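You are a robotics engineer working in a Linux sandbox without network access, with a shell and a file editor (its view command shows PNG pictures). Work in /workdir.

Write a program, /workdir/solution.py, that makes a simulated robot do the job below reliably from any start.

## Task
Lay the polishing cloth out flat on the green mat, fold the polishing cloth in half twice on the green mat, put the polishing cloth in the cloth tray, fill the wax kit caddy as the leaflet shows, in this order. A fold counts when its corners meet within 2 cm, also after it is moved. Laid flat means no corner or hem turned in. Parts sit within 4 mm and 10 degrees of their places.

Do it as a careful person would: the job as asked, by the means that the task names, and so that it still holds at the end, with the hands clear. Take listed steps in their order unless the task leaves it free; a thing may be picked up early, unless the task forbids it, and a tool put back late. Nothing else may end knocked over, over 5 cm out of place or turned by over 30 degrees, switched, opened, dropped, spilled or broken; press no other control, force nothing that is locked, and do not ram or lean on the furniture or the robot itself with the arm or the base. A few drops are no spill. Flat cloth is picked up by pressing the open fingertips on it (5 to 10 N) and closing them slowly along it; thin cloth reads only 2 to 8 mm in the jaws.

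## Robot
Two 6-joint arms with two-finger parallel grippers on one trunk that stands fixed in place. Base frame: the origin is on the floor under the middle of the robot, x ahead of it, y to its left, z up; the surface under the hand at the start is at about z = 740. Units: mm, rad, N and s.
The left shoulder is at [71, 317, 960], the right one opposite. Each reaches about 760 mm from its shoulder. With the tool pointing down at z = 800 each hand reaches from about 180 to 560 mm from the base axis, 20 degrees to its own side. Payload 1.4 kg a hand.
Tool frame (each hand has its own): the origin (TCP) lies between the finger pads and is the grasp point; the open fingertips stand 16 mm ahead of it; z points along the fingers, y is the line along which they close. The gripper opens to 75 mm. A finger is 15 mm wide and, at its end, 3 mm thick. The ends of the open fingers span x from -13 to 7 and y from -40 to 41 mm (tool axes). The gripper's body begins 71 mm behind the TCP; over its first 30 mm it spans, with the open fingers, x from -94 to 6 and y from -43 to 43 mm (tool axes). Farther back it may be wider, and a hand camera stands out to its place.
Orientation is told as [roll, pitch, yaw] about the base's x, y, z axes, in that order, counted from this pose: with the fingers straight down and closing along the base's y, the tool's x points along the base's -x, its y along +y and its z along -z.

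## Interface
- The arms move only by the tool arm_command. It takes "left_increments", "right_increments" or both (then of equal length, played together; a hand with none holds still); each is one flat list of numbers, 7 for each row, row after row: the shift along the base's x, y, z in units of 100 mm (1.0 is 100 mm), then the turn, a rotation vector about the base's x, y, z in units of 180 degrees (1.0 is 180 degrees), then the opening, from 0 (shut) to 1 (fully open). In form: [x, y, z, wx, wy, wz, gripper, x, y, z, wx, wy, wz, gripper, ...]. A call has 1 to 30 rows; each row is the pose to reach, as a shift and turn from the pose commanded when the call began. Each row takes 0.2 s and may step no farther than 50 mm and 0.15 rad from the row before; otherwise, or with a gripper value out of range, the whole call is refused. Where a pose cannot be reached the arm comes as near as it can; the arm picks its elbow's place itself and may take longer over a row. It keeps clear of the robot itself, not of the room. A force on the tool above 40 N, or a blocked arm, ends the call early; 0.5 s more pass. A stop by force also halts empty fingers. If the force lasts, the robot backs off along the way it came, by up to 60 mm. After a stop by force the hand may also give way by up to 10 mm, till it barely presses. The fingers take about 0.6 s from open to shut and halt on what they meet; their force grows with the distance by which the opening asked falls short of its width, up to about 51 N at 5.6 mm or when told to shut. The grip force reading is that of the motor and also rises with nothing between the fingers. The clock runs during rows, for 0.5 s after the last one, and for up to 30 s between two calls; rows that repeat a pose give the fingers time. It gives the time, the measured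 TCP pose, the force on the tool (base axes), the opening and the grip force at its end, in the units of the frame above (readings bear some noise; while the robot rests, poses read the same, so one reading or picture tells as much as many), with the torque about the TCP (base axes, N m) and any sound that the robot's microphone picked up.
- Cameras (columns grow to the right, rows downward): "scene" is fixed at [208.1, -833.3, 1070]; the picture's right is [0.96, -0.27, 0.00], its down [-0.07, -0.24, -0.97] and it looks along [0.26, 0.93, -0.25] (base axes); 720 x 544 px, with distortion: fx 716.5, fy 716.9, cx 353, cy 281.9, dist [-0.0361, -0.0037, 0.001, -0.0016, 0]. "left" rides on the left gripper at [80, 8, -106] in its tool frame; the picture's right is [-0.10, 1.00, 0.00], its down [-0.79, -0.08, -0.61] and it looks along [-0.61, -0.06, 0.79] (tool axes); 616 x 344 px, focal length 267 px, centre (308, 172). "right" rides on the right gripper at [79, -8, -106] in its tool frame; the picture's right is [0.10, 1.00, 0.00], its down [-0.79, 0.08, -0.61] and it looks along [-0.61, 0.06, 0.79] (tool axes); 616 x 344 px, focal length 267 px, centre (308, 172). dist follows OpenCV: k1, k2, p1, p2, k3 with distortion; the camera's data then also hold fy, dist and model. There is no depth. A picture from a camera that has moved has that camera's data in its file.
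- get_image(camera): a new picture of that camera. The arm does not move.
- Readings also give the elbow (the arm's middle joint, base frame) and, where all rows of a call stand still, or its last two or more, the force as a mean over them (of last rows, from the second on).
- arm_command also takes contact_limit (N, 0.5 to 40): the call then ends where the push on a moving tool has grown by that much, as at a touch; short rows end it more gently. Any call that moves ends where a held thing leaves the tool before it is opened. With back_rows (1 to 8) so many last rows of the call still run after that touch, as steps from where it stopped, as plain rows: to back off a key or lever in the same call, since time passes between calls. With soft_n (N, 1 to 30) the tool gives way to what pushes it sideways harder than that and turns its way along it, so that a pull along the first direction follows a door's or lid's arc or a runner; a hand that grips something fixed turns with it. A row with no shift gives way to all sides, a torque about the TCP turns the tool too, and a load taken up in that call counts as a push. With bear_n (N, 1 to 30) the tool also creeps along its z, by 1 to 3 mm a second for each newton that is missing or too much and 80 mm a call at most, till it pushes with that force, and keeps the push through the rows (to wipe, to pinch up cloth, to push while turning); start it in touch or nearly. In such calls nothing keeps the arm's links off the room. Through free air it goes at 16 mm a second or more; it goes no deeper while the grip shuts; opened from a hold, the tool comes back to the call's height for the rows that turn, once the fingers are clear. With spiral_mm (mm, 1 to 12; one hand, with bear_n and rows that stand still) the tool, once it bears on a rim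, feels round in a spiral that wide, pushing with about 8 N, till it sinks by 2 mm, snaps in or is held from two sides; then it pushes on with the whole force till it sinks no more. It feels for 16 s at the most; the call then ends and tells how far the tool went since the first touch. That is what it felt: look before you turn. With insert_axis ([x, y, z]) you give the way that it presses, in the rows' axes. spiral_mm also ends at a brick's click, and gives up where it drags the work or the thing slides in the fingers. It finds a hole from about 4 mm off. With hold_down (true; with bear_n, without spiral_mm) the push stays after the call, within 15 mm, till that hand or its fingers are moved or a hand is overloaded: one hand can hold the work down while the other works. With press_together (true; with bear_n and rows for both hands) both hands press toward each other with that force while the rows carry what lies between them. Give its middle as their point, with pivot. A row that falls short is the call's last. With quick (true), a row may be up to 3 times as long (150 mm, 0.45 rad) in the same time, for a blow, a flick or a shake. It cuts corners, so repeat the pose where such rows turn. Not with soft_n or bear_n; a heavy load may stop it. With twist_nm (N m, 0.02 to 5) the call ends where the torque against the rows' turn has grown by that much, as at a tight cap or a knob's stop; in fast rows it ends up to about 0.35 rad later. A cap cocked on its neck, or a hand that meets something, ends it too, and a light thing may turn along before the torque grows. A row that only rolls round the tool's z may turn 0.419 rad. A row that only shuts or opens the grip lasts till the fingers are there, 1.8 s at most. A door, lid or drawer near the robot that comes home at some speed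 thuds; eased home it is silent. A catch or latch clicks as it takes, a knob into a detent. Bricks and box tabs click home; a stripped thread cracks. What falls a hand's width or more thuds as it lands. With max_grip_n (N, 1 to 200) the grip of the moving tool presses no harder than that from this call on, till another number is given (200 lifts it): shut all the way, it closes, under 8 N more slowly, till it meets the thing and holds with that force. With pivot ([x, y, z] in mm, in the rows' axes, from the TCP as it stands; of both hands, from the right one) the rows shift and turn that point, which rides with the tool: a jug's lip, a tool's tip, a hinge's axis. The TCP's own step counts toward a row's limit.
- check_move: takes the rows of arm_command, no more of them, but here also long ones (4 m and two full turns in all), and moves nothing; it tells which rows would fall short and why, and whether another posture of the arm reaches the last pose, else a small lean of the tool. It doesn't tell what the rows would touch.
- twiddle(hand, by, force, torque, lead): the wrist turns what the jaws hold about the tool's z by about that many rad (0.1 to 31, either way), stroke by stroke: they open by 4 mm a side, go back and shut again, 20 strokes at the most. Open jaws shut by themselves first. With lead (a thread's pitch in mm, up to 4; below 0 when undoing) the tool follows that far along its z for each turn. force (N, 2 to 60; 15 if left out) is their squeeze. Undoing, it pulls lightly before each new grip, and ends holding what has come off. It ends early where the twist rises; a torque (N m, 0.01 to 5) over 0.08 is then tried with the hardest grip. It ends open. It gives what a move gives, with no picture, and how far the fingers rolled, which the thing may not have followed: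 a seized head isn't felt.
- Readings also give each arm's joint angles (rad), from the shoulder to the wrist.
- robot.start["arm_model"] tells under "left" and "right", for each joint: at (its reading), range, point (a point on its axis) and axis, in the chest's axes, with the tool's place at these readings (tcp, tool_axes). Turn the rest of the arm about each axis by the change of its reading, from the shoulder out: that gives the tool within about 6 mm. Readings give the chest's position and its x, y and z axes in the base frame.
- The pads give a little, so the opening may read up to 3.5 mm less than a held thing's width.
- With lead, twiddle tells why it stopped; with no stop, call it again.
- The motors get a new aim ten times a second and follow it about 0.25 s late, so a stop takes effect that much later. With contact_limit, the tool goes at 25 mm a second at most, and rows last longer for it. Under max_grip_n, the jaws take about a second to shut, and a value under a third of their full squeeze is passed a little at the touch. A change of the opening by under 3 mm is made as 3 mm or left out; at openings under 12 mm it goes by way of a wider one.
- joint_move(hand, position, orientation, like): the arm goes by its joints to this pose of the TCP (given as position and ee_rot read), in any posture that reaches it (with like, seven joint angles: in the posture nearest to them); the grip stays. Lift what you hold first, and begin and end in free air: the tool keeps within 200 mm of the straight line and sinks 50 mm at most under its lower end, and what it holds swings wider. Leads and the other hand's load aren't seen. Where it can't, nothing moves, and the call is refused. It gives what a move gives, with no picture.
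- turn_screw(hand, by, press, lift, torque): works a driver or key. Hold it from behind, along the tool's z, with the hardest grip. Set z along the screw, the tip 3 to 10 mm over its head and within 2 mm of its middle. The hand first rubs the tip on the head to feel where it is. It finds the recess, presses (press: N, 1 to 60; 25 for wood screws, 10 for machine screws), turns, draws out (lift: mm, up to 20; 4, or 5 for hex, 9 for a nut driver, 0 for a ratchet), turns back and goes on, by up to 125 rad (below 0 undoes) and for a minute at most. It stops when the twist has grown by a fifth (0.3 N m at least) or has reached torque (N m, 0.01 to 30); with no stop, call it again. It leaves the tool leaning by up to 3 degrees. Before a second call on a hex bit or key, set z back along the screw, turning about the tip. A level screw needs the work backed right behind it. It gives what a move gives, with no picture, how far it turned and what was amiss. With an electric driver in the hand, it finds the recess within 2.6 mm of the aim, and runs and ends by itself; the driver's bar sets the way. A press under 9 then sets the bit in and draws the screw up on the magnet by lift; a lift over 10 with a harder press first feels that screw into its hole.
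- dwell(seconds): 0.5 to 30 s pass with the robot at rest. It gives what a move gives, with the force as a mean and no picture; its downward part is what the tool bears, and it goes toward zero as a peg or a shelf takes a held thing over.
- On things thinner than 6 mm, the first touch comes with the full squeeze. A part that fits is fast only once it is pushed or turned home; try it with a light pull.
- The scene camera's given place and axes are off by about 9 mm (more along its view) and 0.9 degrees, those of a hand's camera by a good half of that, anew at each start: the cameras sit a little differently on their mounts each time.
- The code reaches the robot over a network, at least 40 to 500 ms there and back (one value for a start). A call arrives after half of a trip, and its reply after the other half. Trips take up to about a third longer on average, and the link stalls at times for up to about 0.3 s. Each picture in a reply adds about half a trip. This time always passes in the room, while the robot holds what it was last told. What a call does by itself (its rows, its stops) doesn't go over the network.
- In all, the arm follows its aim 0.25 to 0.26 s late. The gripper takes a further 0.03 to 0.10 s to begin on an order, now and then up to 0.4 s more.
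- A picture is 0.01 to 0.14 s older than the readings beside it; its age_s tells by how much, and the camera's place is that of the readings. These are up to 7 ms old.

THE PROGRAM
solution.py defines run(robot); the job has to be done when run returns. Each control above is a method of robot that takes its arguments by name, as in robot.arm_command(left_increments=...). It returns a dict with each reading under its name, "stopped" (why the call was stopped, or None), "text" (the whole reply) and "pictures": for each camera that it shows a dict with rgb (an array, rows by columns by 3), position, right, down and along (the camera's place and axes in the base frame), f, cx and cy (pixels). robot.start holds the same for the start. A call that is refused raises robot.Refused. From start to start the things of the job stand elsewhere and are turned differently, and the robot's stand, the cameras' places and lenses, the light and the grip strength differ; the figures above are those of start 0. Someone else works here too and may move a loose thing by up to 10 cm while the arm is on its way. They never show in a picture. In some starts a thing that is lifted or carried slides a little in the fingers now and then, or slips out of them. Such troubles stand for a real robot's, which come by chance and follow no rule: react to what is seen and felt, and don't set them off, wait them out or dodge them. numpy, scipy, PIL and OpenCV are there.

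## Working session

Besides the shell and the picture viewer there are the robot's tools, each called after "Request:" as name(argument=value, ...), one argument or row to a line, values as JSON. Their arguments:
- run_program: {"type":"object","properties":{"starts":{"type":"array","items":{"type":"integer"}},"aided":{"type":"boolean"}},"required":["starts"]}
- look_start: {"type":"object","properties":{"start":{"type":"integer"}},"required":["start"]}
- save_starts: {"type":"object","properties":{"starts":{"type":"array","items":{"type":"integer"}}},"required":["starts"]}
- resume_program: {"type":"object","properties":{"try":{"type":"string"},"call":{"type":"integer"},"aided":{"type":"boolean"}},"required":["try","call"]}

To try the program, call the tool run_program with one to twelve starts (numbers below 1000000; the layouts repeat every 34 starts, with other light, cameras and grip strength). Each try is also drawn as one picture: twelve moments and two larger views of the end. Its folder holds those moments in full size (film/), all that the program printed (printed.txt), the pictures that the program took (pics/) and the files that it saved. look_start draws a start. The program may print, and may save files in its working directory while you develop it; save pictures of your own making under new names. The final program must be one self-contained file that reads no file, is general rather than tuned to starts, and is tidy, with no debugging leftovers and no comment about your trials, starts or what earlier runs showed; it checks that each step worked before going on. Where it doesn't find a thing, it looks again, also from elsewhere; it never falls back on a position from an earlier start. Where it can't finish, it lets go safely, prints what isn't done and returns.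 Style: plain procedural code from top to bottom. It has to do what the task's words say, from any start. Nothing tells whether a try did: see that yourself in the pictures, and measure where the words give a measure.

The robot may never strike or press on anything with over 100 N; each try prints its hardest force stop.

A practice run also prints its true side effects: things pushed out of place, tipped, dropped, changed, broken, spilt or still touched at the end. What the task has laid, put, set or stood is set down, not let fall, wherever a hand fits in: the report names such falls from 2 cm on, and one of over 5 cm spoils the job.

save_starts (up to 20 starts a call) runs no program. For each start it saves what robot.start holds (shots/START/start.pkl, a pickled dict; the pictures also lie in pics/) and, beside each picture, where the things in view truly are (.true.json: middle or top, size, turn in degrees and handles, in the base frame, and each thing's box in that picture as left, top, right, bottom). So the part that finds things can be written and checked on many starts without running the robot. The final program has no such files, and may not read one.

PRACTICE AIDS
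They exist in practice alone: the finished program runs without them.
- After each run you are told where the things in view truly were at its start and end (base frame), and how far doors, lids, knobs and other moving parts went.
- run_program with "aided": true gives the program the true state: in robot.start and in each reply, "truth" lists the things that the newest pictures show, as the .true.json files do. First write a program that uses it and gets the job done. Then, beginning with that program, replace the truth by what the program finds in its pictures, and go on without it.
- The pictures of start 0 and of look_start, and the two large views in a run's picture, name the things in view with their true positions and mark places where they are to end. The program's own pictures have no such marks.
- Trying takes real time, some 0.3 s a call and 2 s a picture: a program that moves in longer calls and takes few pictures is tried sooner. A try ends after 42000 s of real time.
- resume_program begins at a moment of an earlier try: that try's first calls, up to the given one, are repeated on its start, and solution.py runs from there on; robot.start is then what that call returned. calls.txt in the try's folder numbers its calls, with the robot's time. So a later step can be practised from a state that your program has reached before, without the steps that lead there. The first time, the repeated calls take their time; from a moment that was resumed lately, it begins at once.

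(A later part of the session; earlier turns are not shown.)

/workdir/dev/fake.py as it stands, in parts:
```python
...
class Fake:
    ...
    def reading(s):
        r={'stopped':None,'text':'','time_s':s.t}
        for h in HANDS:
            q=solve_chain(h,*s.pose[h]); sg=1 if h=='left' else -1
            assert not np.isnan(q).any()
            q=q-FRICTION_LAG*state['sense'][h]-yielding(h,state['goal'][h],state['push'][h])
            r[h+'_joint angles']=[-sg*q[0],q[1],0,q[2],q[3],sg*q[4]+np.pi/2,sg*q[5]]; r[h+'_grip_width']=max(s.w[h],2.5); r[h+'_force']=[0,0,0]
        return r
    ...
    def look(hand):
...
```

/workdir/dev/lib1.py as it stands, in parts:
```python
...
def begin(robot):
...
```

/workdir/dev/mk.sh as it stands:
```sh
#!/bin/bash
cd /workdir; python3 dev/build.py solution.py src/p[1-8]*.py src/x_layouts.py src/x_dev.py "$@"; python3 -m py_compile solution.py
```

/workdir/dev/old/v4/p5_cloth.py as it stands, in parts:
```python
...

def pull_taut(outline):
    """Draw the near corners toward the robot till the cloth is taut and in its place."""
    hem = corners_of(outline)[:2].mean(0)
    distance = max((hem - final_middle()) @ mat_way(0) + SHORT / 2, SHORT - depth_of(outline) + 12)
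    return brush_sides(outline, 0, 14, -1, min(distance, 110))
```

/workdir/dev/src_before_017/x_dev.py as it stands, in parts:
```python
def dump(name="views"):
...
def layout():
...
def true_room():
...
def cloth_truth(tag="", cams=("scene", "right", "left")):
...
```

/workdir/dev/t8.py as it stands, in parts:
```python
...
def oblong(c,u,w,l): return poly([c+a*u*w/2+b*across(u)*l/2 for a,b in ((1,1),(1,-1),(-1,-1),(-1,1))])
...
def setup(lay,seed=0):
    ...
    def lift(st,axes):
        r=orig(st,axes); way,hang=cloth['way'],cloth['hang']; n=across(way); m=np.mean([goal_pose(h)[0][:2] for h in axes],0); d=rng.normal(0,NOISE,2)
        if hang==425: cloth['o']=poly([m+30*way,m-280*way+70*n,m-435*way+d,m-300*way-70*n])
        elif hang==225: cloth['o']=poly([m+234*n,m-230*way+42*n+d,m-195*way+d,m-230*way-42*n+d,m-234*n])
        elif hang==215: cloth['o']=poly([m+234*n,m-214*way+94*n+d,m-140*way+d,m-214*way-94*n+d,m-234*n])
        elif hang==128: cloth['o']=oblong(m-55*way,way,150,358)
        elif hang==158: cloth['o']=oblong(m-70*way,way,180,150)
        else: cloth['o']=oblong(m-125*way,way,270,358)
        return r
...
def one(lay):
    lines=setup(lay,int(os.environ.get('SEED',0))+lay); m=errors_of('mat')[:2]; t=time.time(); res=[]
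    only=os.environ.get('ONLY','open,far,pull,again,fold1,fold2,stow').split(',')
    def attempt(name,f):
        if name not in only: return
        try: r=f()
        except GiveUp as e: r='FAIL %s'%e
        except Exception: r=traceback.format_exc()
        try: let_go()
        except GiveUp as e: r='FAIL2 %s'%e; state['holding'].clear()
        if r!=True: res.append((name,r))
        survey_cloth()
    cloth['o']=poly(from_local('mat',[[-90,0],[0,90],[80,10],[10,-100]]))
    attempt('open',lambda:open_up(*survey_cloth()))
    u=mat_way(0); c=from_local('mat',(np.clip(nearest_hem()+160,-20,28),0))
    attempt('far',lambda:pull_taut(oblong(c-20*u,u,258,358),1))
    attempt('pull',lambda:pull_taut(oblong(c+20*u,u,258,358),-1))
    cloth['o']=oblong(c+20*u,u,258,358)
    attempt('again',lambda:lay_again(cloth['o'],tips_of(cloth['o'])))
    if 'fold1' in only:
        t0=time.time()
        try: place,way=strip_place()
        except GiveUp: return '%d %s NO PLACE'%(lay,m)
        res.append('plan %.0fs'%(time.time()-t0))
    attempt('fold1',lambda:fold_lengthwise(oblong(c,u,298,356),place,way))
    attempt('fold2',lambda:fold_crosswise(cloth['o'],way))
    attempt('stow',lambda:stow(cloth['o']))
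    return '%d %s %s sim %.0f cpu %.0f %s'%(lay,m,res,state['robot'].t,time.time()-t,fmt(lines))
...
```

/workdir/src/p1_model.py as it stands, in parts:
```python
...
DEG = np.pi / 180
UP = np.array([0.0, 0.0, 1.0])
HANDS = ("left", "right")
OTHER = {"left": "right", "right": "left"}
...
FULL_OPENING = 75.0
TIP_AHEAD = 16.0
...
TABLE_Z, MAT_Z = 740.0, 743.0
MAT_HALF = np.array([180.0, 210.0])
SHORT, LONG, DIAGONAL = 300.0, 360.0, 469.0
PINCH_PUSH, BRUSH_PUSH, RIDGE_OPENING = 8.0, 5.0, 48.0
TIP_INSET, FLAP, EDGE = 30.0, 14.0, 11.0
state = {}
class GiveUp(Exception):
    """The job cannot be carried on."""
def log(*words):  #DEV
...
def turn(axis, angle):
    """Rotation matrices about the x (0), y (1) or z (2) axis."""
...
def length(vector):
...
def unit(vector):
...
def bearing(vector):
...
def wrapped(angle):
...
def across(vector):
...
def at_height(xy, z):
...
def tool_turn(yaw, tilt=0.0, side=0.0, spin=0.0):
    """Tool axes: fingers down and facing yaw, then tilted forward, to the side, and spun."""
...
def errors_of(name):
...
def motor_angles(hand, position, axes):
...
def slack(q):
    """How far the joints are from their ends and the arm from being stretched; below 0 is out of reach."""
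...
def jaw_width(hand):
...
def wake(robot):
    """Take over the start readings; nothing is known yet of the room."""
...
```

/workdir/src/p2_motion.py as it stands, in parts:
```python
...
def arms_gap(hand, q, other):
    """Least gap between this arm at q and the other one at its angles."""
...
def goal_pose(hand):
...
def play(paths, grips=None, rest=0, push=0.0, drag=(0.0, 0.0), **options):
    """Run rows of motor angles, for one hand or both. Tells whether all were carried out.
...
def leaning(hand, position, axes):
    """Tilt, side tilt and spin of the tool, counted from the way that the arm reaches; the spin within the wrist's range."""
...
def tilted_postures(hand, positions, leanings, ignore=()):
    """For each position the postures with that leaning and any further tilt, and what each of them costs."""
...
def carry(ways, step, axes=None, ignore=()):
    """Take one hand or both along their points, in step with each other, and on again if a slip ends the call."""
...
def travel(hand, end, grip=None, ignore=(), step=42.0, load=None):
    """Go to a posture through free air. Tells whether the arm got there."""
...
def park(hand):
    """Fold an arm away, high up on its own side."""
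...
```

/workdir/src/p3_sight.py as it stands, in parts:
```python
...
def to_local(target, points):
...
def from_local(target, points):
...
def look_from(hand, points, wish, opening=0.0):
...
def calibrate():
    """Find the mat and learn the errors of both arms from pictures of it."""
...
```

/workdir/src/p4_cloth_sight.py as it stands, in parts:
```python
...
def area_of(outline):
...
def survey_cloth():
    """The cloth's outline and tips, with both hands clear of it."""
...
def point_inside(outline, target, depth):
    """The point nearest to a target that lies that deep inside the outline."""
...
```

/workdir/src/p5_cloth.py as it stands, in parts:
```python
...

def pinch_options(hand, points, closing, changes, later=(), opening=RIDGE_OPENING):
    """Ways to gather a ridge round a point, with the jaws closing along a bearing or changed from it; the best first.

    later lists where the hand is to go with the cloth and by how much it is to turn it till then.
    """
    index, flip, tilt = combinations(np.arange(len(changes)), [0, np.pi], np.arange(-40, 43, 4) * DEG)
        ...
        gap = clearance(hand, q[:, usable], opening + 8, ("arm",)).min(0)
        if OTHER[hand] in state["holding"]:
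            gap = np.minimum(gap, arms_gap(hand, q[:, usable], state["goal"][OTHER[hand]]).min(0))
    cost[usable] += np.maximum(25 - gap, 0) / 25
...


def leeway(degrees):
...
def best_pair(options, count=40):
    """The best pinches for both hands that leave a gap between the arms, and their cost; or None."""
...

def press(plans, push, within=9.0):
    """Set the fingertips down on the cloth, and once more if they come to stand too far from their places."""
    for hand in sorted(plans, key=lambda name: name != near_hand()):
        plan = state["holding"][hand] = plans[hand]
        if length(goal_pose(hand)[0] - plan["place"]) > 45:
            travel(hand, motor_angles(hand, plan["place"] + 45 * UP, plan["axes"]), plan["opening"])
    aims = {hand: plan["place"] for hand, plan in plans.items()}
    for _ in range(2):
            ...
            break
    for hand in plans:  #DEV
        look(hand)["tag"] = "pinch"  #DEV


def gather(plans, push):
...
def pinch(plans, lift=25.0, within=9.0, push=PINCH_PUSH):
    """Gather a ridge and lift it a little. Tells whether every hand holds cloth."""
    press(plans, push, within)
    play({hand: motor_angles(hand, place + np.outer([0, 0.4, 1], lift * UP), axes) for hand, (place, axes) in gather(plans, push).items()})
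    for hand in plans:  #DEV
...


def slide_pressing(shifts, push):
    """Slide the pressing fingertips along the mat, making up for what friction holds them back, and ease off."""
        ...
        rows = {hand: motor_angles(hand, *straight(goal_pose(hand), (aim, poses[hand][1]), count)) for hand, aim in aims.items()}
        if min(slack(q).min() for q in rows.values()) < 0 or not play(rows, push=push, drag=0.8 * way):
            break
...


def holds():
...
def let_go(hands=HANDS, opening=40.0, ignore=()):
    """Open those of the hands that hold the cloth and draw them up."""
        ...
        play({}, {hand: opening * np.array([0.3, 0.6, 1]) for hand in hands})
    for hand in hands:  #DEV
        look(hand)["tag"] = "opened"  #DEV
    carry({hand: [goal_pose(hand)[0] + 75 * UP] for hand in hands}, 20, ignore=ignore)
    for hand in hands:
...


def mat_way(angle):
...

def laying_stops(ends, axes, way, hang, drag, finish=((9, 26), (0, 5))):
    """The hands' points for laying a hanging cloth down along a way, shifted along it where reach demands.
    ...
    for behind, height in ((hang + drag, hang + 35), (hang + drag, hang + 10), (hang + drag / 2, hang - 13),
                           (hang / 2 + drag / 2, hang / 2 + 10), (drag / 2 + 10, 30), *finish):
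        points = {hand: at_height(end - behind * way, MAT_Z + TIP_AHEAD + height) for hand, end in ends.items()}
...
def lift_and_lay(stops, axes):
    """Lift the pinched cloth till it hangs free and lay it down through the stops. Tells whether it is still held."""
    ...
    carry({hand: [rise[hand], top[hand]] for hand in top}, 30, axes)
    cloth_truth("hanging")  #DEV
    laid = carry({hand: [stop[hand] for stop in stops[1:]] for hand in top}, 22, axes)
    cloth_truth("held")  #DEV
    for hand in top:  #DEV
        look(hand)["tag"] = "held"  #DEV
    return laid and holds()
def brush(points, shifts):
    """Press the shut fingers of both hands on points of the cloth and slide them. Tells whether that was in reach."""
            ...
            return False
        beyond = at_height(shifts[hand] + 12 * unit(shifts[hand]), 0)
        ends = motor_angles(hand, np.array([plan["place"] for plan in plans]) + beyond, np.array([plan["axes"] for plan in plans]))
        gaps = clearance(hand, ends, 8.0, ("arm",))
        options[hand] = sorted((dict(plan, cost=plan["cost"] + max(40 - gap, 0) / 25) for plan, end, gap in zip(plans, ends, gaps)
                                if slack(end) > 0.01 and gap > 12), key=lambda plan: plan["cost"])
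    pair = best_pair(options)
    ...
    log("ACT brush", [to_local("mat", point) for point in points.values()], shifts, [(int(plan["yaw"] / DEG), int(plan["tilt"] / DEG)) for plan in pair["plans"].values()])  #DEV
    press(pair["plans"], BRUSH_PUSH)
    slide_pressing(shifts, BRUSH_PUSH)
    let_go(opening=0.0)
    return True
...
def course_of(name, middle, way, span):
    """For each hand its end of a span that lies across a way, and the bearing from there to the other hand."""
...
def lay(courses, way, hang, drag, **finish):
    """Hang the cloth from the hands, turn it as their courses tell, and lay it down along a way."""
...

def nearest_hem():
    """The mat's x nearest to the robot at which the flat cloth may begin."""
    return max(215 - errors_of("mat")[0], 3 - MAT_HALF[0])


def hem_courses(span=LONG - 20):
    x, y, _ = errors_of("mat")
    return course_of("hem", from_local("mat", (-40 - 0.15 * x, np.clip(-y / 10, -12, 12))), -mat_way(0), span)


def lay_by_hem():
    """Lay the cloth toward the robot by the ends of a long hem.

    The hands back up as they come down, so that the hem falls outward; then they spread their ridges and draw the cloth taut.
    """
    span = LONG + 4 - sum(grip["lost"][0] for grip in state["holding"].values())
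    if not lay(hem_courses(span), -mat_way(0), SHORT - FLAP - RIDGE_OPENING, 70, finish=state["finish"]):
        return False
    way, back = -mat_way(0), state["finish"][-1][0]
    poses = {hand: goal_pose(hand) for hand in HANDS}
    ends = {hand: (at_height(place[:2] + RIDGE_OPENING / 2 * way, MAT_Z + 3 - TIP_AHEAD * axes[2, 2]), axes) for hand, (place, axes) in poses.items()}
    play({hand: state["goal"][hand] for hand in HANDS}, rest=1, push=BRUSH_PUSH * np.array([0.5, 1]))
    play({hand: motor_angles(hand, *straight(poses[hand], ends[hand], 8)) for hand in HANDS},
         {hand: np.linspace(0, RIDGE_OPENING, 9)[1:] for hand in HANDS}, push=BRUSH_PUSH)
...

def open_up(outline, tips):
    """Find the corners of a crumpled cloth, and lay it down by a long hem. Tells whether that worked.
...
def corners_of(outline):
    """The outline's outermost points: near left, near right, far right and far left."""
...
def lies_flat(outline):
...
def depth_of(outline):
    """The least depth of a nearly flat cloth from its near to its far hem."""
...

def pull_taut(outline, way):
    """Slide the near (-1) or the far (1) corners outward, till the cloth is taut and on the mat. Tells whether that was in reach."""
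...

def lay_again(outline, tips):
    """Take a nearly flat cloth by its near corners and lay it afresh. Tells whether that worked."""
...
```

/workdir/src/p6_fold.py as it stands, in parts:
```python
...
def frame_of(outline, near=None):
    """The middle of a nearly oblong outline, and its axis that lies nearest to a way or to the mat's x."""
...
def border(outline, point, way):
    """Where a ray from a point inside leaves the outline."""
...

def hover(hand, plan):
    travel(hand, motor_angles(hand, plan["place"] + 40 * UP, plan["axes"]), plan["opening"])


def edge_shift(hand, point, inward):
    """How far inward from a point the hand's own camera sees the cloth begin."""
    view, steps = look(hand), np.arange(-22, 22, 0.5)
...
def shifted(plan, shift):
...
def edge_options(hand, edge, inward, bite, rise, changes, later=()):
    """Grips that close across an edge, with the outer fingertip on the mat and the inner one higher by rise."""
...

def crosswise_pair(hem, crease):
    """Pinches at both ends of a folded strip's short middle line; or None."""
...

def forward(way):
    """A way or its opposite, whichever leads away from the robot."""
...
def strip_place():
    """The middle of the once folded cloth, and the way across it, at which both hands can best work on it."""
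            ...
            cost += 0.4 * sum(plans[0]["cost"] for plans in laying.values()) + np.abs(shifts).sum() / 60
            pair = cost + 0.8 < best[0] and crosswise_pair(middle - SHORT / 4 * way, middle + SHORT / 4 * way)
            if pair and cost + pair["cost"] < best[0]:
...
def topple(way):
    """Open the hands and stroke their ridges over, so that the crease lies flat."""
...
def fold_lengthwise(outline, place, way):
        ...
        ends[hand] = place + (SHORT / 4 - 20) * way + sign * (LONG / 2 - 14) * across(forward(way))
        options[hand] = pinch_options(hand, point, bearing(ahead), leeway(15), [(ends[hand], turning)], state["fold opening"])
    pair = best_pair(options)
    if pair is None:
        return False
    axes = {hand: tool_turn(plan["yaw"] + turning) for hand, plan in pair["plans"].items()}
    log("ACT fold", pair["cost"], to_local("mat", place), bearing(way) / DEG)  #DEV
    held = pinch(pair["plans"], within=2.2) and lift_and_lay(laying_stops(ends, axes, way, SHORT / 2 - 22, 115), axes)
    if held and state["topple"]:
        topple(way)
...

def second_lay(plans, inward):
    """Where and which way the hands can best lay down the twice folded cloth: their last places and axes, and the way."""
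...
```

```bash
cd /workdir; python3 - <<'E'
p='src/p5_cloth.py'; s=open(p).read()
s=s.replace('''        if length(goal_pose(hand)[0] - plan["place"]) > 45:
            travel(hand, motor_angles(hand, plan["place"] + 45 * UP, plan["axes"]), plan["opening"])
''','''        if length(goal_pose(hand)[0] - plan["place"]) > 45 and not hover(hand, plan):
            return False
''')
s=s.replace('''def press(plans, push, within=9.0):
    """Set the fingertips down on the cloth, and once more if they come to stand too far from their places."""''','''def hover(hand, plan):
    return travel(hand, motor_angles(hand, plan["place"] + 40 * UP, plan["axes"]), plan["opening"])


def press(plans, push, within=9.0):
    """Set the fingertips down on the cloth, and once more if they come to stand too far from their places."""''')
s=s.replace('''        look(hand)["tag"] = "pinch"  #DEV
''','''        look(hand)["tag"] = "pinch"  #DEV
    return True
''')
s=s.replace('''    press(plans, push, within)
    play({hand: motor_angles(hand, place + np.outer''','''    if not press(plans, push, within):
        return False
    play({hand: motor_angles(hand, place + np.outer''')
s=s.replace('drag=0.8 * way','drag=0.45 * way')
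s=s.replace('''    for hand in hands:  #DEV
        look(hand)["tag"] = "opened"  #DEV
''','''    for hand in hands * state.get("detail", 0):  #DEV
        look(hand)["tag"] = "opened"  #DEV
''')
s=s.replace('''    for hand in plans:  #DEV
        look(hand)["tag"] = "lifted"  #DEV''','''    for hand in list(plans) * state.get("detail", 0):  #DEV
        look(hand)["tag"] = "lifted"  #DEV''')
s=s.replace('''    for hand in top:  #DEV
        look(hand)["tag"] = "held"  #DEV''','''    for hand in list(top) * state.get("detail", 0):  #DEV
        look(hand)["tag"] = "held"  #DEV''')
s=s.replace('''    cloth_truth("hanging")  #DEV
''','''    state.get("detail", 0) and cloth_truth("hanging")  #DEV
''')
s=s.replace('''def laying_stops(ends, axes, way, hang, drag, finish=((9, 26), (0, 5))):''','''def laying_stops(ends, axes, way, hang, drag, finish=((45, 30), (9, 26), (0, 5))):''')
s=s.replace('''(hang / 2 + drag / 2, hang / 2 + 10), (drag / 2 + 10, 30), *finish):''','''(hang / 2 + drag / 2, hang / 2 + 10), *finish):''')
s=s.replace('''                                if slack(end) > 0.01 and gap > 12), key''','''                                if slack(end) > 0.01 and gap > 10 and abs(plan["tilt"]) < 30 * DEG), key''')
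s=s.replace("beyond = at_height(shifts[hand] + 12 * unit(shifts[hand]), 0)","beyond = at_height(shifts[hand] + 5 * unit(shifts[hand]), 0)")
s=s.replace('''    press(pair["plans"], BRUSH_PUSH)
    slide_pressing(shifts, BRUSH_PUSH)
''','''    if press(pair["plans"], BRUSH_PUSH, 5.0):
        slide_pressing(shifts, BRUSH_PUSH)
''')
old=s[s.index('def nearest_hem():'):s.index('def open_up(')]
new='''def nearest_hem():
    """The mat's x nearest to the robot at which the flat cloth may begin."""
    return max(225 - errors_of("mat")[0], 3 - MAT_HALF[0])


def hem_courses(span=LONG - 20, flap=37.0):
    x = np.clip(nearest_hem(), -155, -130) + 1.5 * flap + 18
    return course_of("hem", from_local("mat", (x, np.clip(-errors_of("mat")[1] / 10, -12, 12))), -mat_way(0), span)


def lay_by_hem(flap=37.0):
    """Lay the cloth toward the robot by the ends of a long hem, of which a flap hangs beyond the fingers.

    The hands back up as they come down, so that the flap falls outward; then they draw the cloth taut along the mat.
    """
    span = LONG + 4 - sum(grip["lost"][0] for grip in state["holding"].values())
    rise, back = flap + state["rise"], flap + state["back"]
    finish = ((0, rise), (10, rise - 18), (back, 4)) + ((-state["onward"], 3),) * (state["onward"] > 0)
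    state["detail"] = 1  #DEV
    return lay(hem_courses(span, flap), -mat_way(0), SHORT - flap - 24, 70, finish=finish)


'''
s=s.replace(old,new)
old=s[s.index('def pull_taut('):s.index('def lay_again(')]
new='''def pull_taut(outline):
    """Slide the near corners outward till the cloth is taut and on the mat; where there is no room for that, the far ones.

    Tells whether that was in reach.
    """
    corners, ahead = corners_of(outline), frame_of(outline)[1]
    local = to_local("mat", corners)
    missing = SHORT - np.minimum((corners[[3, 2]] - corners[:2]) @ ahead, depth_of(outline) + 8)
    room = local[:2, 0] - nearest_hem()
    aside = np.clip(0, -MAT_HALF[1] + 6 - local[:, 1].min(), MAT_HALF[1] - 6 - local[:, 1].max())
    if np.min(room - missing) > -4:
        way, ends, shifts = -1, corners[:2], np.minimum(missing + max(local[2:, 0].max() - MAT_HALF[0] + 8, 14), room + 3)
    else:
        way, ends, shifts = 1, corners[[3, 2]], np.full(2, np.max(missing - room) + 8)
    return brush({hand: point_inside(outline, corner - 15 * way * ahead - 22 * sign * across(ahead), 14) for hand, corner, sign in zip(HANDS, ends, (1, -1))},
                 {hand: way * shift * ahead + (aside + sign * 4) * across(ahead) for hand, shift, sign in zip(HANDS, shifts, (1, -1))})


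'''
s=s.replace(old,new)
s=s.replace('''            return False
    return lay_by_hem()''','''            return False
    return lay_by_hem(37.0 + np.clip(SHORT - depth_of(outline), 0, 50))''')
open(p,'w').write(s)

p='src/p6_fold.py'; s=open(p).read()
old=s[s.index('def hover('):s.index('def edge_shift(')]
s=s.replace(old,'')
old=s[s.index('def crosswise_pair('):s.index('def forward(')]
new='''def crosswise_pair(hem, crease, drag, holders=HANDS):
    """Pinches at both ends of a folded strip's short middle line, after one hand has dragged it by the crease; or None."""
    inward, pairs = unit(crease - hem), []
    closing = bearing(inward) + np.pi / 2
    for holder in holders:
        firsts = pinch_options(holder, crease - 6 * inward, closing, np.zeros(1), opening=WIDE_RIDGE)
        firsts = {round(plan["yaw"], 3): plan for plan in firsts[::-1]}
        dragged = [dict(plan, first=firsts[round(plan["yaw"], 3)], cost=plan["cost"] + firsts[round(plan["yaw"], 3)]["cost"] / 2)
                   for plan in pinch_options(holder, crease + (drag - 6) * inward, closing, np.zeros(1), opening=20.0) if round(plan["yaw"], 3) in firsts]
        pair = dragged and best_pair({holder: dragged, OTHER[holder]: pinch_options(OTHER[holder], hem + (drag + 18) * inward, closing, leeway(7.5), opening=WIDE_RIDGE)}, 200)
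        if pair:
            pairs.append(dict(pair, holder=holder))
    return min(pairs, key=lambda pair: pair["cost"], default=None)


'''
s=s.replace(old,new)
s=s.replace('crosswise_pair(middle - SHORT / 4 * way, middle + SHORT / 4 * way)','crosswise_pair(middle - SHORT / 4 * way, middle + SHORT / 4 * way, 55.0)')
s=s.replace('''laying_stops(ends, axes, way, SHORT / 2 - 22, 115), axes)
    if held and state["topple"]:''','''laying_stops(ends, axes, way, SHORT / 2 - 22, 115, ((67, 30), (9, 26), (0, 5))), axes)
    if held:''')
s=s.replace('''[(ends[hand], turning)], state["fold opening"])''','''[(ends[hand], turning)], 46.0)''')
old=s[s.index('def second_lay('):]
new='''def second_lay(yaws, inward, span, holder):
    """Where and which way the hands can best lay down the twice folded cloth: their last places and axes, and the way."""
    best = (np.inf,)
    for degrees, x, y in itertools.product(np.arange(-165, 181, 15), (0, -35, 35, -70, 70), (0, -35, 35, -70, 70, 105)):
        way = mat_way(degrees * DEG)
        end = from_local("mat", (x, y)) + 85 * way
        line = across(way) * np.sign(across(way) @ inward)
        turning = wrapped(bearing(line) - bearing(inward))
        corners = end + np.array([[20, 75], [20, -75], [-160, 75], [-160, -75], [-230, 60], [-230, -60]]) @ [way, line]
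        cost = 0.3 * abs(turning) + 0.5 * wrapped((degrees + 90) * DEG) ** 2 + length((x, y)) / 300
        if np.any(np.abs(to_local("mat", corners)) > MAT_HALF - np.array([3, 3, 3, 3, -10, -10])[:, None]) or cost > best[0]:
            continue
        ends = {holder: end + span / 2 * line, OTHER[holder]: end - span / 2 * line}
        axes, q = {hand: tool_turn(yaw + turning) for hand, yaw in yaws.items()}, {}
        for hand in HANDS:
            points = at_height(ends[hand] - np.outer([-5, 120, 245], way), MAT_Z + TIP_AHEAD + np.array([5, 89, 175]))
            options, costs = tilted_postures(hand, points, leaning(hand, points, axes[hand]))
            q[hand], cost = options[np.arange(3), np.argmin(costs, 1)], cost + costs.min(1) @ (1, 0.3, 0.3)
        cost += np.nan_to_num(np.maximum(22 - arms_gap("left", q["left"], q["right"]), 0)) @ (1, 0.5, 0.5) / 50
        if cost < best[0]:
            best = (cost, ends, axes, way)
    if len(best) == 1:
        raise GiveUp("there is no place to lay down the folded cloth")
    log("ACT lay2", best[0], to_local("mat", sum(best[1].values()) / 2), bearing(best[3]) / DEG)  #DEV
    return best[1:]


def fold_crosswise(outline, way):
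    """Pinch both ends of the strip's short middle line, hang it, and lay it down sideways.

    Dragged by its crease the strip buckles along that line, so that both layers stand up at the hems.
    """
    middle, inward = frame_of(outline, way)
    middle = (border(outline, middle - 40 * inward, across(inward)) + border(outline, middle - 40 * inward, -across(inward))) / 2
    hem, crease = border(outline, middle, -inward), border(outline, middle, inward)
    pair = crosswise_pair(hem, crease, state["stages"][0][1]) or crosswise_pair(hem, crease, 30.0)
    if pair is None:
        return False
    holder, outer = pair["holder"], OTHER[pair["holder"]]
    log("ACT fold2", holder, pair["cost"], [(hand[0], int(plan["change"] / DEG), int(plan["yaw"] / DEG), int(plan["tilt"] / DEG)) for hand, plan in pair["plans"].items()])  #DEV
    park(outer)
    if not pinch({holder: pair["plans"][holder]["first"]}, 4.0, 2.5):
        return False
    cloth_truth("crease")  #DEV
    for rise, drag, bite, least in state["stages"]:
        let_go([outer], WIDE_RIDGE)
        for drag in np.arange(drag, 0, -12):
            pair = crosswise_pair(hem, crease, drag, [holder])
            if pair:
                break
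        else:
            return False
        log("ACT stage", rise, drag, bite)  #DEV
        plans = pair["plans"]
        carry({holder: [plans[holder]["place"] + rise * UP]}, 9, {holder: plans[holder]["axes"]})
        cloth_truth("dragged")  #DEV
        edge = plans[holder]["point"] - np.sqrt((SHORT / 2 - 6) ** 2 - rise ** 2) * inward
        plan = shifted(plans[outer], edge + bite * inward - plans[outer]["point"])
        if not hover(outer, plan):
            return False
        plan = shifted(plan, edge_shift(outer, edge, inward) * inward)
        if pinch({outer: plan}, 8.0, 2.5) and jaw_width(outer) > least:
            break
    else:
        return False
    cloth_truth("rim")  #DEV
    tips = [place + TIP_AHEAD * axes[:, 2] for place, axes in map(goal_pose, HANDS)]
    log("ACT span", length(tips[0] - tips[1]), bite)  #DEV
    ends, axes, way = second_lay({hand: grip["yaw"] for hand, grip in state["holding"].items()}, inward, length(tips[0] - tips[1]) + 2, holder)
    state["fold way"] = way
    held = lift_and_lay(laying_stops(ends, axes, way, LONG / 2 - 25, 90, ((55, 32), (9, 28), (0, 9))), axes)
    if held and state["topple"]:
        topple(way)
    let_go(opening=26.0)
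    return held


def towed(start, way, centre):
    """Points for a hand that tows the folded cloth from a start to lie round a centre, and the bearing of the cloth at each."""
    end = centre + 75 * unit(centre - start)
    for _ in range(4):
        share = np.linspace(0, 1, 41)[1:, None]
        points = (1 - share) ** 2 * start + 2 * share * (1 - share) * (start + 45 * way) + share ** 2 * end
        tail, ways = start - 120 * way, []
        for point in points:
            ways.append(unit(point - tail))
            tail = point - 120 * ways[-1]
        end = centre + 82 * ways[-1]
    return points, bearing(np.array(ways))


def stow(outline):
    """Take the folded cloth by its last crease and tow it over the rim into the tray, so that its layers stay together."""
    centre, hand = state["fixtures"]["tray"][0][:2], "right"
    middle, ahead = frame_of(outline, state["fold way"])
    edge = border(outline, middle, ahead)
    points, bearings = towed(edge - 10 * ahead, ahead, centre)
    turning = wrapped(bearings[-1] - bearing(ahead))
    park(OTHER[hand])
    for bite, rise, push, shift in state["scoops"]:
        plans = edge_options(hand, edge, -ahead, bite, rise, leeway(15), [(points[-1], turning)])
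        if not (plans and hover(hand, plans[0])):
            return False
        plan = dict(shifted(plans[0], -edge_shift(hand, edge, -ahead) * ahead), shift=at_height(-shift * ahead, 0 if shift else -rise / 2))
        log("ACT stow", bite, rise, turning / DEG)  #DEV
        if pinch({hand: plan}, 15.0, 4.0, push) and jaw_width(hand) > 4.5:
            break
        let_go(opening=RIDGE_OPENING)
    else:
        return False
    cloth_truth("taken")  #DEV
    run = np.r_[0, np.cumsum(length(np.diff(points, axis=0)))]
    rises = np.minimum(np.minimum(20 + 1.3 * run, state["stow lift"]), 12 + 1.1 * (run[-1] - run))
    points = at_height(points, MAT_Z + TIP_AHEAD + rises)
    axes = {hand: turn(2, turning) @ plan["axes"]}
    carry({hand: points[:22]}, 14, {hand: turn(2, wrapped(bearings[21] - bearing(ahead))) @ plan["axes"]}, ("tray",))
    cloth_truth("lifted")  #DEV
    look(hand)["tag"] = "lifted"  #DEV
    held = carry({hand: points[22:]}, 14, axes, ("tray",)) and holds()
    cloth_truth("held")  #DEV
    look(hand)["tag"] = "held"  #DEV
    let_go(opening=26.0, ignore=("tray",))
    return held
'''
s=s.replace(old,new)
open(p,'w').write(s)
p='src/p1_model.py'; s=open(p).read()
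s=s.replace("PINCH_PUSH, BRUSH_PUSH, RIDGE_OPENING = 8.0, 5.0, 48.0","PINCH_PUSH, BRUSH_PUSH, RIDGE_OPENING, WIDE_RIDGE = 8.0, 6.0, 48.0, 56.0")
open(p,'w').write(s)
E
cat > dev/e17.py <<'E'


STARTS = [0, 1, 2, 4, 5, 8, 9, 11, 13, 17, 22, 26]


def params(k):
    state.update({"rise": (20, 33)[k % 2], "back": (8, 23)[k % 2], "onward": (0, 25)[k // 2 % 2], "topple": k % 2,
                  "stages": (((8, 45, 17, 4.5), (25, 80, 17, 4.5), (8, 80, 10, 0.6)), ((25, 55, 17, 4.5), (55, 85, 17, 4.5), (8, 85, 10, 0.6)),
                             ((50, 65, 17, 4.5), (10, 90, 17, 4.5), (8, 90, 10, 0.6)))[k % 3],
                  "scoops": (((30, 24, 5.0, 0), (42, 10, 8.0, 24)), ((42, 10, 8.0, 24), (30, 24, 5.0, 0)))[k // 3 % 2], "stow lift": (80, 110)[k // 6]})


def attempt(name, step, *arguments):
    try:
        done = step(*arguments)
    except GiveUp as e:
        log("TROUBLE", e)
        done = False
    let_go()
    log("DONE", name, done)
    return done


def late(seconds):
    return time.time() - state["t0"] > seconds


def run(robot):
    wake(robot)
    try:
        calibrate()
        true_room()
        state["floor"] = 870
        params(STARTS.index(layout()))
        log("layout", layout(), "PARAMS", [state[key] for key in ("rise", "back", "onward", "topple", "stages", "scoops", "stow lift")])
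        for n in range(4):
            state["detail"] = 0
            if attempt("chain", open_up, *survey_cloth()) or late(1700):
                break
        outline, tips = survey_cloth()
        for act in "pppLpp":
            if lies_flat(outline) or area_of(outline) < 0.4 * LONG * SHORT or late(3500):
                break
            log("DEPTH", depth_of(outline), act)
            before = depth_of(outline), to_local("mat", corners_of(outline))[:, 0]
            if act == "p" and state.get("stuck"):
                continue
            attempt(act, lay_again, outline, tips) if act == "L" else attempt(act, pull_taut, outline)
            outline, tips = survey_cloth()
            state["stuck"] = act == "p" and depth_of(outline) < before[0] + 6 and np.all(to_local("mat", corners_of(outline))[:, 0] < before[1] - 6)
        log("FLAT" if lies_flat(outline) else "NOT FLAT")
        if area_of(outline) > 0.82 * LONG * SHORT:
            place, way = strip_place()
            attempt("fold1", fold_lengthwise, outline, place, way)
            outline, tips = survey_cloth()
            lies_flat(outline)
            if area_of(outline) > 0.65 * LONG * SHORT:
                return
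            attempt("fold2", fold_crosswise, outline, way)
            outline, tips = survey_cloth()
            lies_flat(outline)
            if area_of(outline) > 0.36 * LONG * SHORT or "fold way" not in state:
                return
            attempt("stow", stow, outline)
            spot = at_height(from_local("mat", (0, -355)), MAT_Z)
            look_from("right", spot + 130 * np.array([[1, 1, 0], [1, -1, 0], [-1, 1, 0], [-1, -1, 0]]), spot + (-30, 0, 300), FULL_OPENING)["tag"] = "tray"
            cloth_truth("end", ("right", "scene"))
    except Exception as e:
        import traceback
        log("GIVEUP", traceback.format_exc())
    finally:
        dump()
E
python3 - <<'E'
p='/workdir/dev/t8.py'; s=open(p).read()
s=s.replace("hang==158","hang==155")
s=s.replace("    attempt('far',lambda:pull_taut(oblong(c-20*u,u,258,358),1))\n","    attempt('far',lambda:pull_taut(oblong(c-20*u,u,258,358)) or m[0]>400)\n")
s=s.replace("pull_taut(oblong(c+20*u,u,258,358),-1)","pull_taut(oblong(c+45*u,u,208,358))")
open(p,'w').write(s)
p='/workdir/dev/fake.py'; s=open(p).read()
s=s.replace("max(s.w[h],2.5)","max(s.w[h],float(os.environ.get('W',5)))")
open(p,'w').write(s)
E
dev/mk.sh dev/e17.py; cd dev; time python3 t8.py 0 1 2 4 5 8 9 11 13 17 22 26
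```

```text
0 [440. 100.] ['plan 7s', ('fold2', False), ('stow', 'Traceback (most recent call last):\n  File "/workdir/dev/t8.py", line 46, in attempt\n    try: r=f()\n           ~^^\n  File "/workdir/dev/t8.py", line 67, in <lambda>\n    attempt(\'stow\',lambda:stow(cloth[\'o\']))\n                          ~~~~^^^^^^^^^^^^\n  File "/workdir/solution.py", line 1747, in stow\n    middle, ahead = frame_of(outline, state["fold way"])\n                                      ~~~~~^^^^^^^^^^^^\nKeyError: \'fold way\'\n')] sim 343 cpu 19  V2 LAY V2 LAY sh[0,0,0,0,0,0,-30] LAY LAY V3
    [ACT brush,[[77.0,157.0],[77.0,-157.0]],,[(0,8),(30,20)]] V3
    [ACT brush,[[-61.0,157.0],[-61.0,-157.0]],,[(0,-4),(74,0)]] V3 LAY V3
    [ACT strip,1.0]
    [ACT fold,0.4,[0.0,-26.9],-140.0] V2
    [ACT fold2,right,0.9,[(l,0,40,-28),(r,0,40,32)]] V2 V2
1 [ 490. -200.] ['plan 12s', ('fold2', False), ('stow', 'Traceback (most recent call last):\n  File "/workdir/dev/t8.py", line 46, in attempt\n    try: r=f()\n           ~^^\n  File "/workdir/dev/t8.py", line 67, in <lambda>\n    attempt(\'stow\',lambda:stow(cloth[\'o\']))\n                          ~~~~^^^^^^^^^^^^\n  File "/workdir/solution.py", line 1747, in stow\n    middle, ahead = frame_of(outline, state["fold way"])\n                                      ~~~~~^^^^^^^^^^^^\nKeyError: \'fold way\'\n')] sim 308 cpu 22  V2 LAY V2 LAY V2 LAY LAY V2 V2
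    [ACT brush,[[-61.0,157.0],[-61.0,-157.0]],,[(-45,8),(0,0)]] V2 LAY V2
    [ACT strip,1.4]
    [ACT fold,0.6,[-20.0,18.3],154.0] V2
    [ACT fold2,left,1.2,[(l,0,333,40),(r,0,333,-20)]] V2 V2
2 [340. 150.] ['plan 30s', ('fold2', False), ('stow', 'Traceback (most recent call last):\n  File "/workdir/dev/t8.py", line 46, in attempt\n    try: r=f()\n           ~^^\n  File "/workdir/dev/t8.py", line 67, in <lambda>\n    attempt(\'stow\',lambda:stow(cloth[\'o\']))\n                          ~~~~^^^^^^^^^^^^\n  File "/workdir/solution.py", line 1747, in stow\n    middle, ahead = frame_of(outline, state["fold way"])\n                                      ~~~~~^^^^^^^^^^^^\nKeyError: \'fold way\'\n')] sim 310 cpu 41  V2 LAY LAY sh[20,10,0,0,10,0,0] BEYOND V2 LAY LAY V2
    [ACT brush,[[122.0,157.0],[122.0,-157.0]],,[(-105,-24),(74,20)]] V2
    [ACT brush,[[162.0,157.0],[162.0,-157.0]],,[(-105,-24),(74,20)]] V2 LAY V3
    [ACT strip,2.5]
    [ACT fold,0.7,[40.0,-26.9],140.0] V2
    [ACT fold2,left,1.4,[(l,0,319,24),(r,-7,132,40)]] V3 V2
4 [ 390. -100.] ['plan 12s', ('fold2', False), ('stow', 'Traceback (most recent call last):\n  File "/workdir/dev/t8.py", line 46, in attempt\n    try: r=f()\n           ~^^\n  File "/workdir/dev/t8.py", line 67, in <lambda>\n    attempt(\'stow\',lambda:stow(cloth[\'o\']))\n                          ~~~~^^^^^^^^^^^^\n  File "/workdir/solution.py", line 1747, in stow\n    middle, ahead = frame_of(outline, state["fold way"])\n                                      ~~~~~^^^^^^^^^^^^\nKeyError: \'fold way\'\n')] sim 317 cpu 23  V2 LAY LAY V2 LAY LAY V3
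    [ACT brush,[[89.0,157.0],[89.0,-157.0]],,[(-135,-20),(0,4)]] V2
    [ACT brush,[[-49.0,157.0],[-49.0,-157.0]],,[(-75,0),(60,-8)]] V3 LAY V2
    [ACT strip,1.1]
    [ACT fold,0.4,[0.0,26.9],-140.0] V2
    [ACT fold2,right,1.0,[(l,0,40,-24),(r,0,40,36)]] V2 V2
5 [390. 100.] ['plan 14s', ('fold2', False), ('stow', 'Traceback (most recent call last):\n  File "/workdir/dev/t8.py", line 46, in attempt\n    try: r=f()\n           ~^^\n  File "/workdir/dev/t8.py", line 67, in <lambda>\n    attempt(\'stow\',lambda:stow(cloth[\'o\']))\n                          ~~~~^^^^^^^^^^^^\n  File "/workdir/solution.py", line 1747, in stow\n    middle, ahead = frame_of(outline, state["fold way"])\n                                      ~~~~~^^^^^^^^^^^^\nKeyError: \'fold way\'\n')] sim 315 cpu 25  V2 LAY LAY V2 LAY LAY V3
    [ACT brush,[[89.0,157.0],[89.0,-157.0]],,[(0,4),(30,12)]] V3
    [ACT brush,[[-49.0,157.0],[-49.0,-157.0]],,[(-60,-8),(74,0)]] V2 LAY V2
    [ACT strip,1.2]
    [ACT fold,0.7,[0.0,-26.9],140.0] V2
    [ACT fold2,left,1.0,[(l,0,319,28),(r,0,319,-32)]] V2 V2
8 [ 490. -100.] ['plan 8s', ('fold2', False), ('stow', 'Traceback (most recent call last):\n  File "/workdir/dev/t8.py", line 46, in attempt\n    try: r=f()\n           ~^^\n  File "/workdir/dev/t8.py", line 67, in <lambda>\n    attempt(\'stow\',lambda:stow(cloth[\'o\']))\n                          ~~~~^^^^^^^^^^^^\n  File "/workdir/solution.py", line 1747, in stow\n    middle, ahead = frame_of(outline, state["fold way"])\n                                      ~~~~~^^^^^^^^^^^^\nKeyError: \'fold way\'\n')] sim 323 cpu 19  V2 LAY V2 LAY V2 LAY V2 LAY V2
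    [ACT brush,[[77.0,157.0],[77.0,-157.0]],,[(-14,28),(14,16)]] V2
    [ACT brush,[[-61.0,157.0],[-61.0,-157.0]],,[(-30,0),(14,0)]] V2 LAY V2
    [ACT strip,1.3]
    [ACT fold,0.8,[0.0,26.9],140.0] V2
    [ACT fold2,left,1.1,[(l,0,320,40),(r,0,140,24)]] V2 V2
9 [440.   0.] ['plan 4s', ('fold2', False), ('stow', 'Traceback (most recent call last):\n  File "/workdir/dev/t8.py", line 46, in attempt\n    try: r=f()\n           ~^^\n  File "/workdir/dev/t8.py", line 67, in <lambda>\n    attempt(\'stow\',lambda:stow(cloth[\'o\']))\n                          ~~~~^^^^^^^^^^^^\n  File "/workdir/solution.py", line 1747, in stow\n    middle, ahead = frame_of(outline, state["fold way"])\n                                      ~~~~~^^^^^^^^^^^^\nKeyError: \'fold way\'\n')] sim 330 cpu 16  V2 LAY V2 LAY V2 LAY LAY V3
    [ACT brush,[[77.0,157.0],[77.0,-157.0]],,[(-30,24),(30,12)]] V3
    [ACT brush,[[-61.0,157.0],[-61.0,-157.0]],,[(-45,0),(45,0)]] V3 LAY V3
    [ACT strip,1.0]
    [ACT fold,0.4,[0.0,-26.9],140.0] V2
    [ACT fold2,left,1.0,[(l,0,320,40),(r,0,320,-24)]] V2 V2
11 [390. 100.] ['plan 14s', ('fold2', False), ('stow', 'Traceback (most recent call last):\n  File "/workdir/dev/t8.py", line 46, in attempt\n    try: r=f()\n           ~^^\n  File "/workdir/dev/t8.py", line 67, in <lambda>\n    attempt(\'stow\',lambda:stow(cloth[\'o\']))\n                          ~~~~^^^^^^^^^^^^\n  File "/workdir/solution.py", line 1747, in stow\n    middle, ahead = frame_of(outline, state["fold way"])\n                                      ~~~~~^^^^^^^^^^^^\nKeyError: \'fold way\'\n')] sim 328 cpu 26  V2 LAY LAY sh[0,0,0,0,0,0,-10] V2 LAY LAY V3
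    [ACT brush,[[89.0,157.0],[89.0,-157.0]],,[(0,28),(30,12)]] V3
    [ACT brush,[[-49.0,157.0],[-49.0,-157.0]],,[(0,-20),(74,-28)]] V3 LAY V3
    [ACT strip,1.2]
    [ACT fold,0.3,[0.0,-26.9],140.0] V2
    [ACT fold2,left,1.0,[(l,0,319,28),(r,0,319,-32)]] V2 V2
13 [390. 150.] ['plan 11s', ('fold2', False), ('stow', 'Traceback (most recent call last):\n  File "/workdir/dev/t8.py", line 46, in attempt\n    try: r=f()\n           ~^^\n  File "/workdir/dev/t8.py", line 67, in <lambda>\n    attempt(\'stow\',lambda:stow(cloth[\'o\']))\n                          ~~~~^^^^^^^^^^^^\n  File "/workdir/solution.py", line 1747, in stow\n    middle, ahead = frame_of(outline, state["fold way"])\n                                      ~~~~~^^^^^^^^^^^^\nKeyError: \'fold way\'\n')] sim 312 cpu 22  V2 LAY LAY sh[20,10,0,0,0,0,0] V2 LAY LAY V2
    [ACT brush,[[89.0,157.0],[89.0,-157.0]],,[(0,4),(45,16)]] V2
    [ACT brush,[[-49.0,157.0],[-49.0,-157.0]],,[(0,-20),(74,-20)]] V2 LAY V3
    [ACT strip,1.3]
    [ACT fold,0.6,[0.0,0.0],-128.0] V2
    [ACT fold2,right,0.9,[(l,0,52,-32),(r,0,52,28)]] V2 V2
17 [440.   0.] ['plan 3s', ('fold2', False), ('stow', 'Traceback (most recent call last):\n  File "/workdir/dev/t8.py", line 46, in attempt\n    try: r=f()\n           ~^^\n  File "/workdir/dev/t8.py", line 67, in <lambda>\n    attempt(\'stow\',lambda:stow(cloth[\'o\']))\n                          ~~~~^^^^^^^^^^^^\n  File "/workdir/solution.py", line 1747, in stow\n    middle, ahead = frame_of(outline, state["fold way"])\n                                      ~~~~~^^^^^^^^^^^^\nKeyError: \'fold way\'\n')] sim 333 cpu 15  V2 LAY V2 LAY V2 LAY LAY V3
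    [ACT brush,[[77.0,157.0],[77.0,-157.0]],,[(-14,12),(30,12)]] V3
    [ACT brush,[[-61.0,157.0],[-61.0,-157.0]],,[(-45,0),(45,0)]] V3 LAY V3
    [ACT strip,1.0]
    [ACT fold,0.7,[0.0,-26.9],140.0] V2
    [ACT fold2,left,1.0,[(l,0,320,40),(r,0,320,-24)]] V2 V2
22 [440. 250.] ['plan 15s', ('fold2', False), ('stow', 'Traceback (most recent call last):\n  File "/workdir/dev/t8.py", line 46, in attempt\n    try: r=f()\n           ~^^\n  File "/workdir/dev/t8.py", line 67, in <lambda>\n    attempt(\'stow\',lambda:stow(cloth[\'o\']))\n                          ~~~~^^^^^^^^^^^^\n  File "/workdir/solution.py", line 1747, in stow\n    middle, ahead = frame_of(outline, state["fold way"])\n                                      ~~~~~^^^^^^^^^^^^\nKeyError: \'fold way\'\n')] sim 316 cpu 25  V2 LAY V2 LAY sh[10,0,0,0,0,0,0] LAY V2 LAY V2 V2
    [ACT brush,[[-61.0,157.0],[-61.0,-157.0]],,[(30,0),(74,8)]] V2 LAY V3
    [ACT strip,2.1]
    [ACT fold,0.6,[20.0,-18.3],-154.0] V2
    [ACT fold2,right,1.5,[(l,0,26,-20),(r,0,26,40)]] V2 V2
26 [440. -50.] ['plan 3s', ('fold2', False), ('stow', 'Traceback (most recent call last):\n  File "/workdir/dev/t8.py", line 46, in attempt\n    try: r=f()\n           ~^^\n  File "/workdir/dev/t8.py", line 67, in <lambda>\n    attempt(\'stow\',lambda:stow(cloth[\'o\']))\n                          ~~~~^^^^^^^^^^^^\n  File "/workdir/solution.py", line 1747, in stow\n    middle, ahead = frame_of(outline, state["fold way"])\n                                      ~~~~~^^^^^^^^^^^^\nKeyError: \'fold way\'\n')] sim 347 cpu 14  V2 LAY V2 LAY V2 LAY LAY V2
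    [ACT brush,[[77.0,157.0],[77.0,-157.0]],,[(30,20),(14,8)]] V2
    [ACT brush,[[-61.0,157.0],[-61.0,-157.0]],,[(-75,0),(30,0)]] V2 LAY V2
    [ACT strip,1.0]
    [ACT fold,0.6,[0.0,-26.9],140.0] V2
    [ACT fold2,left,0.9,[(l,0,319,28),(r,0,319,-32)]] V2 V2
real	2m13.573s
user	4m14.376s
sys	0m8.618s
```

```bash
cd /workdir; python3 - <<'E'
p='src/p5_cloth.py'; s=open(p).read()
s=s.replace('def pinch_options(hand, points, closing, changes, later=(), opening=RIDGE_OPENING):','def pinch_options(hand, points, closing, changes, later=(), opening=RIDGE_OPENING, alone=False):')
s=s.replace('''        if OTHER[hand] in state["holding"]:
            gap = np.minimum(gap, arms_gap(hand, q[:, usable]''','''        if OTHER[hand] in state["holding"] and not alone:
            gap = np.minimum(gap, arms_gap(hand, q[:, usable]''')
s=s.replace('cost=plan["cost"] + max(40 - gap, 0) / 25)','cost=plan["cost"] + 2 * abs(plan["tilt"]) + max(25 - gap, 0) / 25)')
open(p,'w').write(s)
p='src/p6_fold.py'; s=open(p).read()
s=s.replace('''closing, leeway(7.5), opening=WIDE_RIDGE)}, 200)''','''closing, leeway(7.5), opening=WIDE_RIDGE, alone=True)}, 200)''')
open(p,'w').write(s)
E
dev/mk.sh dev/e17.py; cd dev; time ONLY=fold1,fold2,stow python3 t8.py 0 1 2 4 5 8 9 11 13 17 22 26 | cut -c1-400
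```

```text
0 [440. 100.] ['plan 7s'] sim 139 cpu 25 
    [ACT strip,1.0]
    [ACT fold,0.4,[0.0,-26.9],-140.0] V2
    [ACT fold2,right,0.9,[(l,0,40,-28),(r,0,40,32)]]
    [ACT stage,8,np.int64(45),17]
    [ACT span,117.3,17]
    [ACT lay2,3.3,[22.0,-47.1],-75.0] V2
    [ACT stow,30,24,-20.4] V2
1 [ 490. -200.] ['plan 12s'] sim 125 cpu 26 
    [ACT strip,1.4]
    [ACT fold,0.6,[-20.0,18.3],154.0] V2
    [ACT fold2,left,1.2,[(l,0,333,40),(r,0,333,-20)]]
    [ACT stage,25,np.int64(55),17]
    [ACT span,116.9,17]
    [ACT lay2,3.5,[-70.0,-85.0],-90.0] V2
    [ACT stow,30,24,15.5] V2
2 [340. 150.] ['plan 32s'] sim 127 cpu 53 
    [ACT strip,2.5]
    [ACT fold,0.7,[40.0,-26.9],140.0] V2
    [ACT fold2,left,1.4,[(l,0,319,24),(r,-7,132,40)]]
    [ACT stage,50,np.int64(65),17]
    [ACT span,116.3,17]
    [ACT lay2,4.5,[108.6,27.5],-30.0] V2
    [ACT stow,30,24,-79.5] V2
4 [ 390. -100.] ['plan 12s'] sim 114 cpu 30 
    [ACT strip,1.1]
    [ACT fold,0.4,[0.0,26.9],-140.0] V2
    [ACT fold2,right,1.0,[(l,0,40,-24),(r,0,40,36)]]
    [ACT stage,8,np.int64(45),17]
    [ACT span,117.4,17]
    [ACT lay2,3.5,[22.0,-82.1],-75.0] GAP14 V2
    [ACT stow,42,10,-20.8] V2
5 [390. 100.] ['plan 14s'] sim 133 cpu 30 
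    [ACT strip,1.2]
    [ACT fold,0.7,[0.0,-26.9],140.0] V2
    [ACT fold2,left,1.0,[(l,0,319,28),(r,0,319,-32)]]
    [ACT stage,25,np.int64(55),17]
    [ACT span,116.5,17]
    [ACT lay2,3.3,[108.6,27.5],-30.0] V2
    [ACT stow,42,10,-79.5] V2
8 [ 490. -100.] ['plan 9s'] sim 129 cpu 23 
    [ACT strip,1.3]
    [ACT fold,0.8,[0.0,26.9],140.0] V2
    [ACT fold2,left,1.1,[(l,0,320,40),(r,0,140,24)]]
    [ACT stage,50,np.int64(65),17]
    [ACT span,117.1,17]
    [ACT lay2,3.7,[-60.1,-95.1],-135.0] V2
    [ACT stow,42,10,59.8] V2
9 [440.   0.] ['plan 5s'] sim 116 cpu 23 
    [ACT strip,1.0]
    [ACT fold,0.4,[0.0,-26.9],140.0] V2
    [ACT fold2,left,1.0,[(l,0,320,40),(r,0,320,-24)]]
    [ACT stage,8,np.int64(45),17]
    [ACT span,117.6,17]
    [ACT lay2,3.4,[-42.5,-73.6],-120.0] V2
    [ACT stow,30,24,40.7] V2
11 [390. 100.] ['plan 17s'] sim 135 cpu 34 
    [ACT strip,1.2]
    [ACT fold,0.3,[0.0,-26.9],140.0] V2
    [ACT fold2,left,1.0,[(l,0,319,28),(r,0,319,-32)]]
    [ACT stage,25,np.int64(55),17]
    [ACT span,116.5,17]
    [ACT lay2,3.3,[108.6,27.5],-30.0] V2
    [ACT stow,30,24,-79.5] V2
13 [390. 150.] ['plan 13s'] sim 125 cpu 33 
    [ACT strip,1.3]
    [ACT fold,0.6,[0.0,0.0],-128.0] V2
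    [ACT fold2,right,0.9,[(l,0,52,-32),(r,0,52,28)]]
    [ACT stage,50,np.int64(65),17]
    [ACT span,116.3,17]
    [ACT lay2,3.4,[0.0,-85.0],-90.0] V2
    [ACT stow,30,24,0.1] V2
17 [440.   0.] ['plan 3s'] sim 129 cpu 20 
    [ACT strip,1.0]
    [ACT fold,0.7,[0.0,-26.9],140.0] V2
    [ACT fold2,left,1.0,[(l,0,320,40),(r,0,320,-24)]]
    [ACT stage,8,np.int64(45),17]
    [ACT span,117.6,17]
    [ACT lay2,3.4,[-42.5,-73.6],-120.0] V2
    [ACT stow,42,10,40.7] V2
22 [440. 250.] ['plan 17s'] sim 132 cpu 33 
    [ACT strip,2.1]
    [ACT fold,0.6,[20.0,-18.3],-154.0] V2
    [ACT fold2,right,1.5,[(l,0,26,-20),(r,0,26,40)]]
    [ACT stage,25,np.int64(55),17]
    [ACT span,116.9,17]
    [ACT lay2,3.1,[22.0,-82.1],-75.0] V2
    [ACT stow,42,10,-20.7] V2
26 [440. -50.] ['plan 3s'] sim 131 cpu 22 
    [ACT strip,1.0]
    [ACT fold,0.6,[0.0,-26.9],140.0] V2
    [ACT fold2,left,0.9,[(l,0,319,28),(r,0,319,-32)]]
    [ACT stage,50,np.int64(65),17]
    [ACT span,116.3,17]
    [ACT lay2,3.3,[-42.5,-73.6],-120.0] V2
    [ACT stow,42,10,40.7] V2
real	2m57.250s
user	5m45.653s
sys	0m4.565s
```

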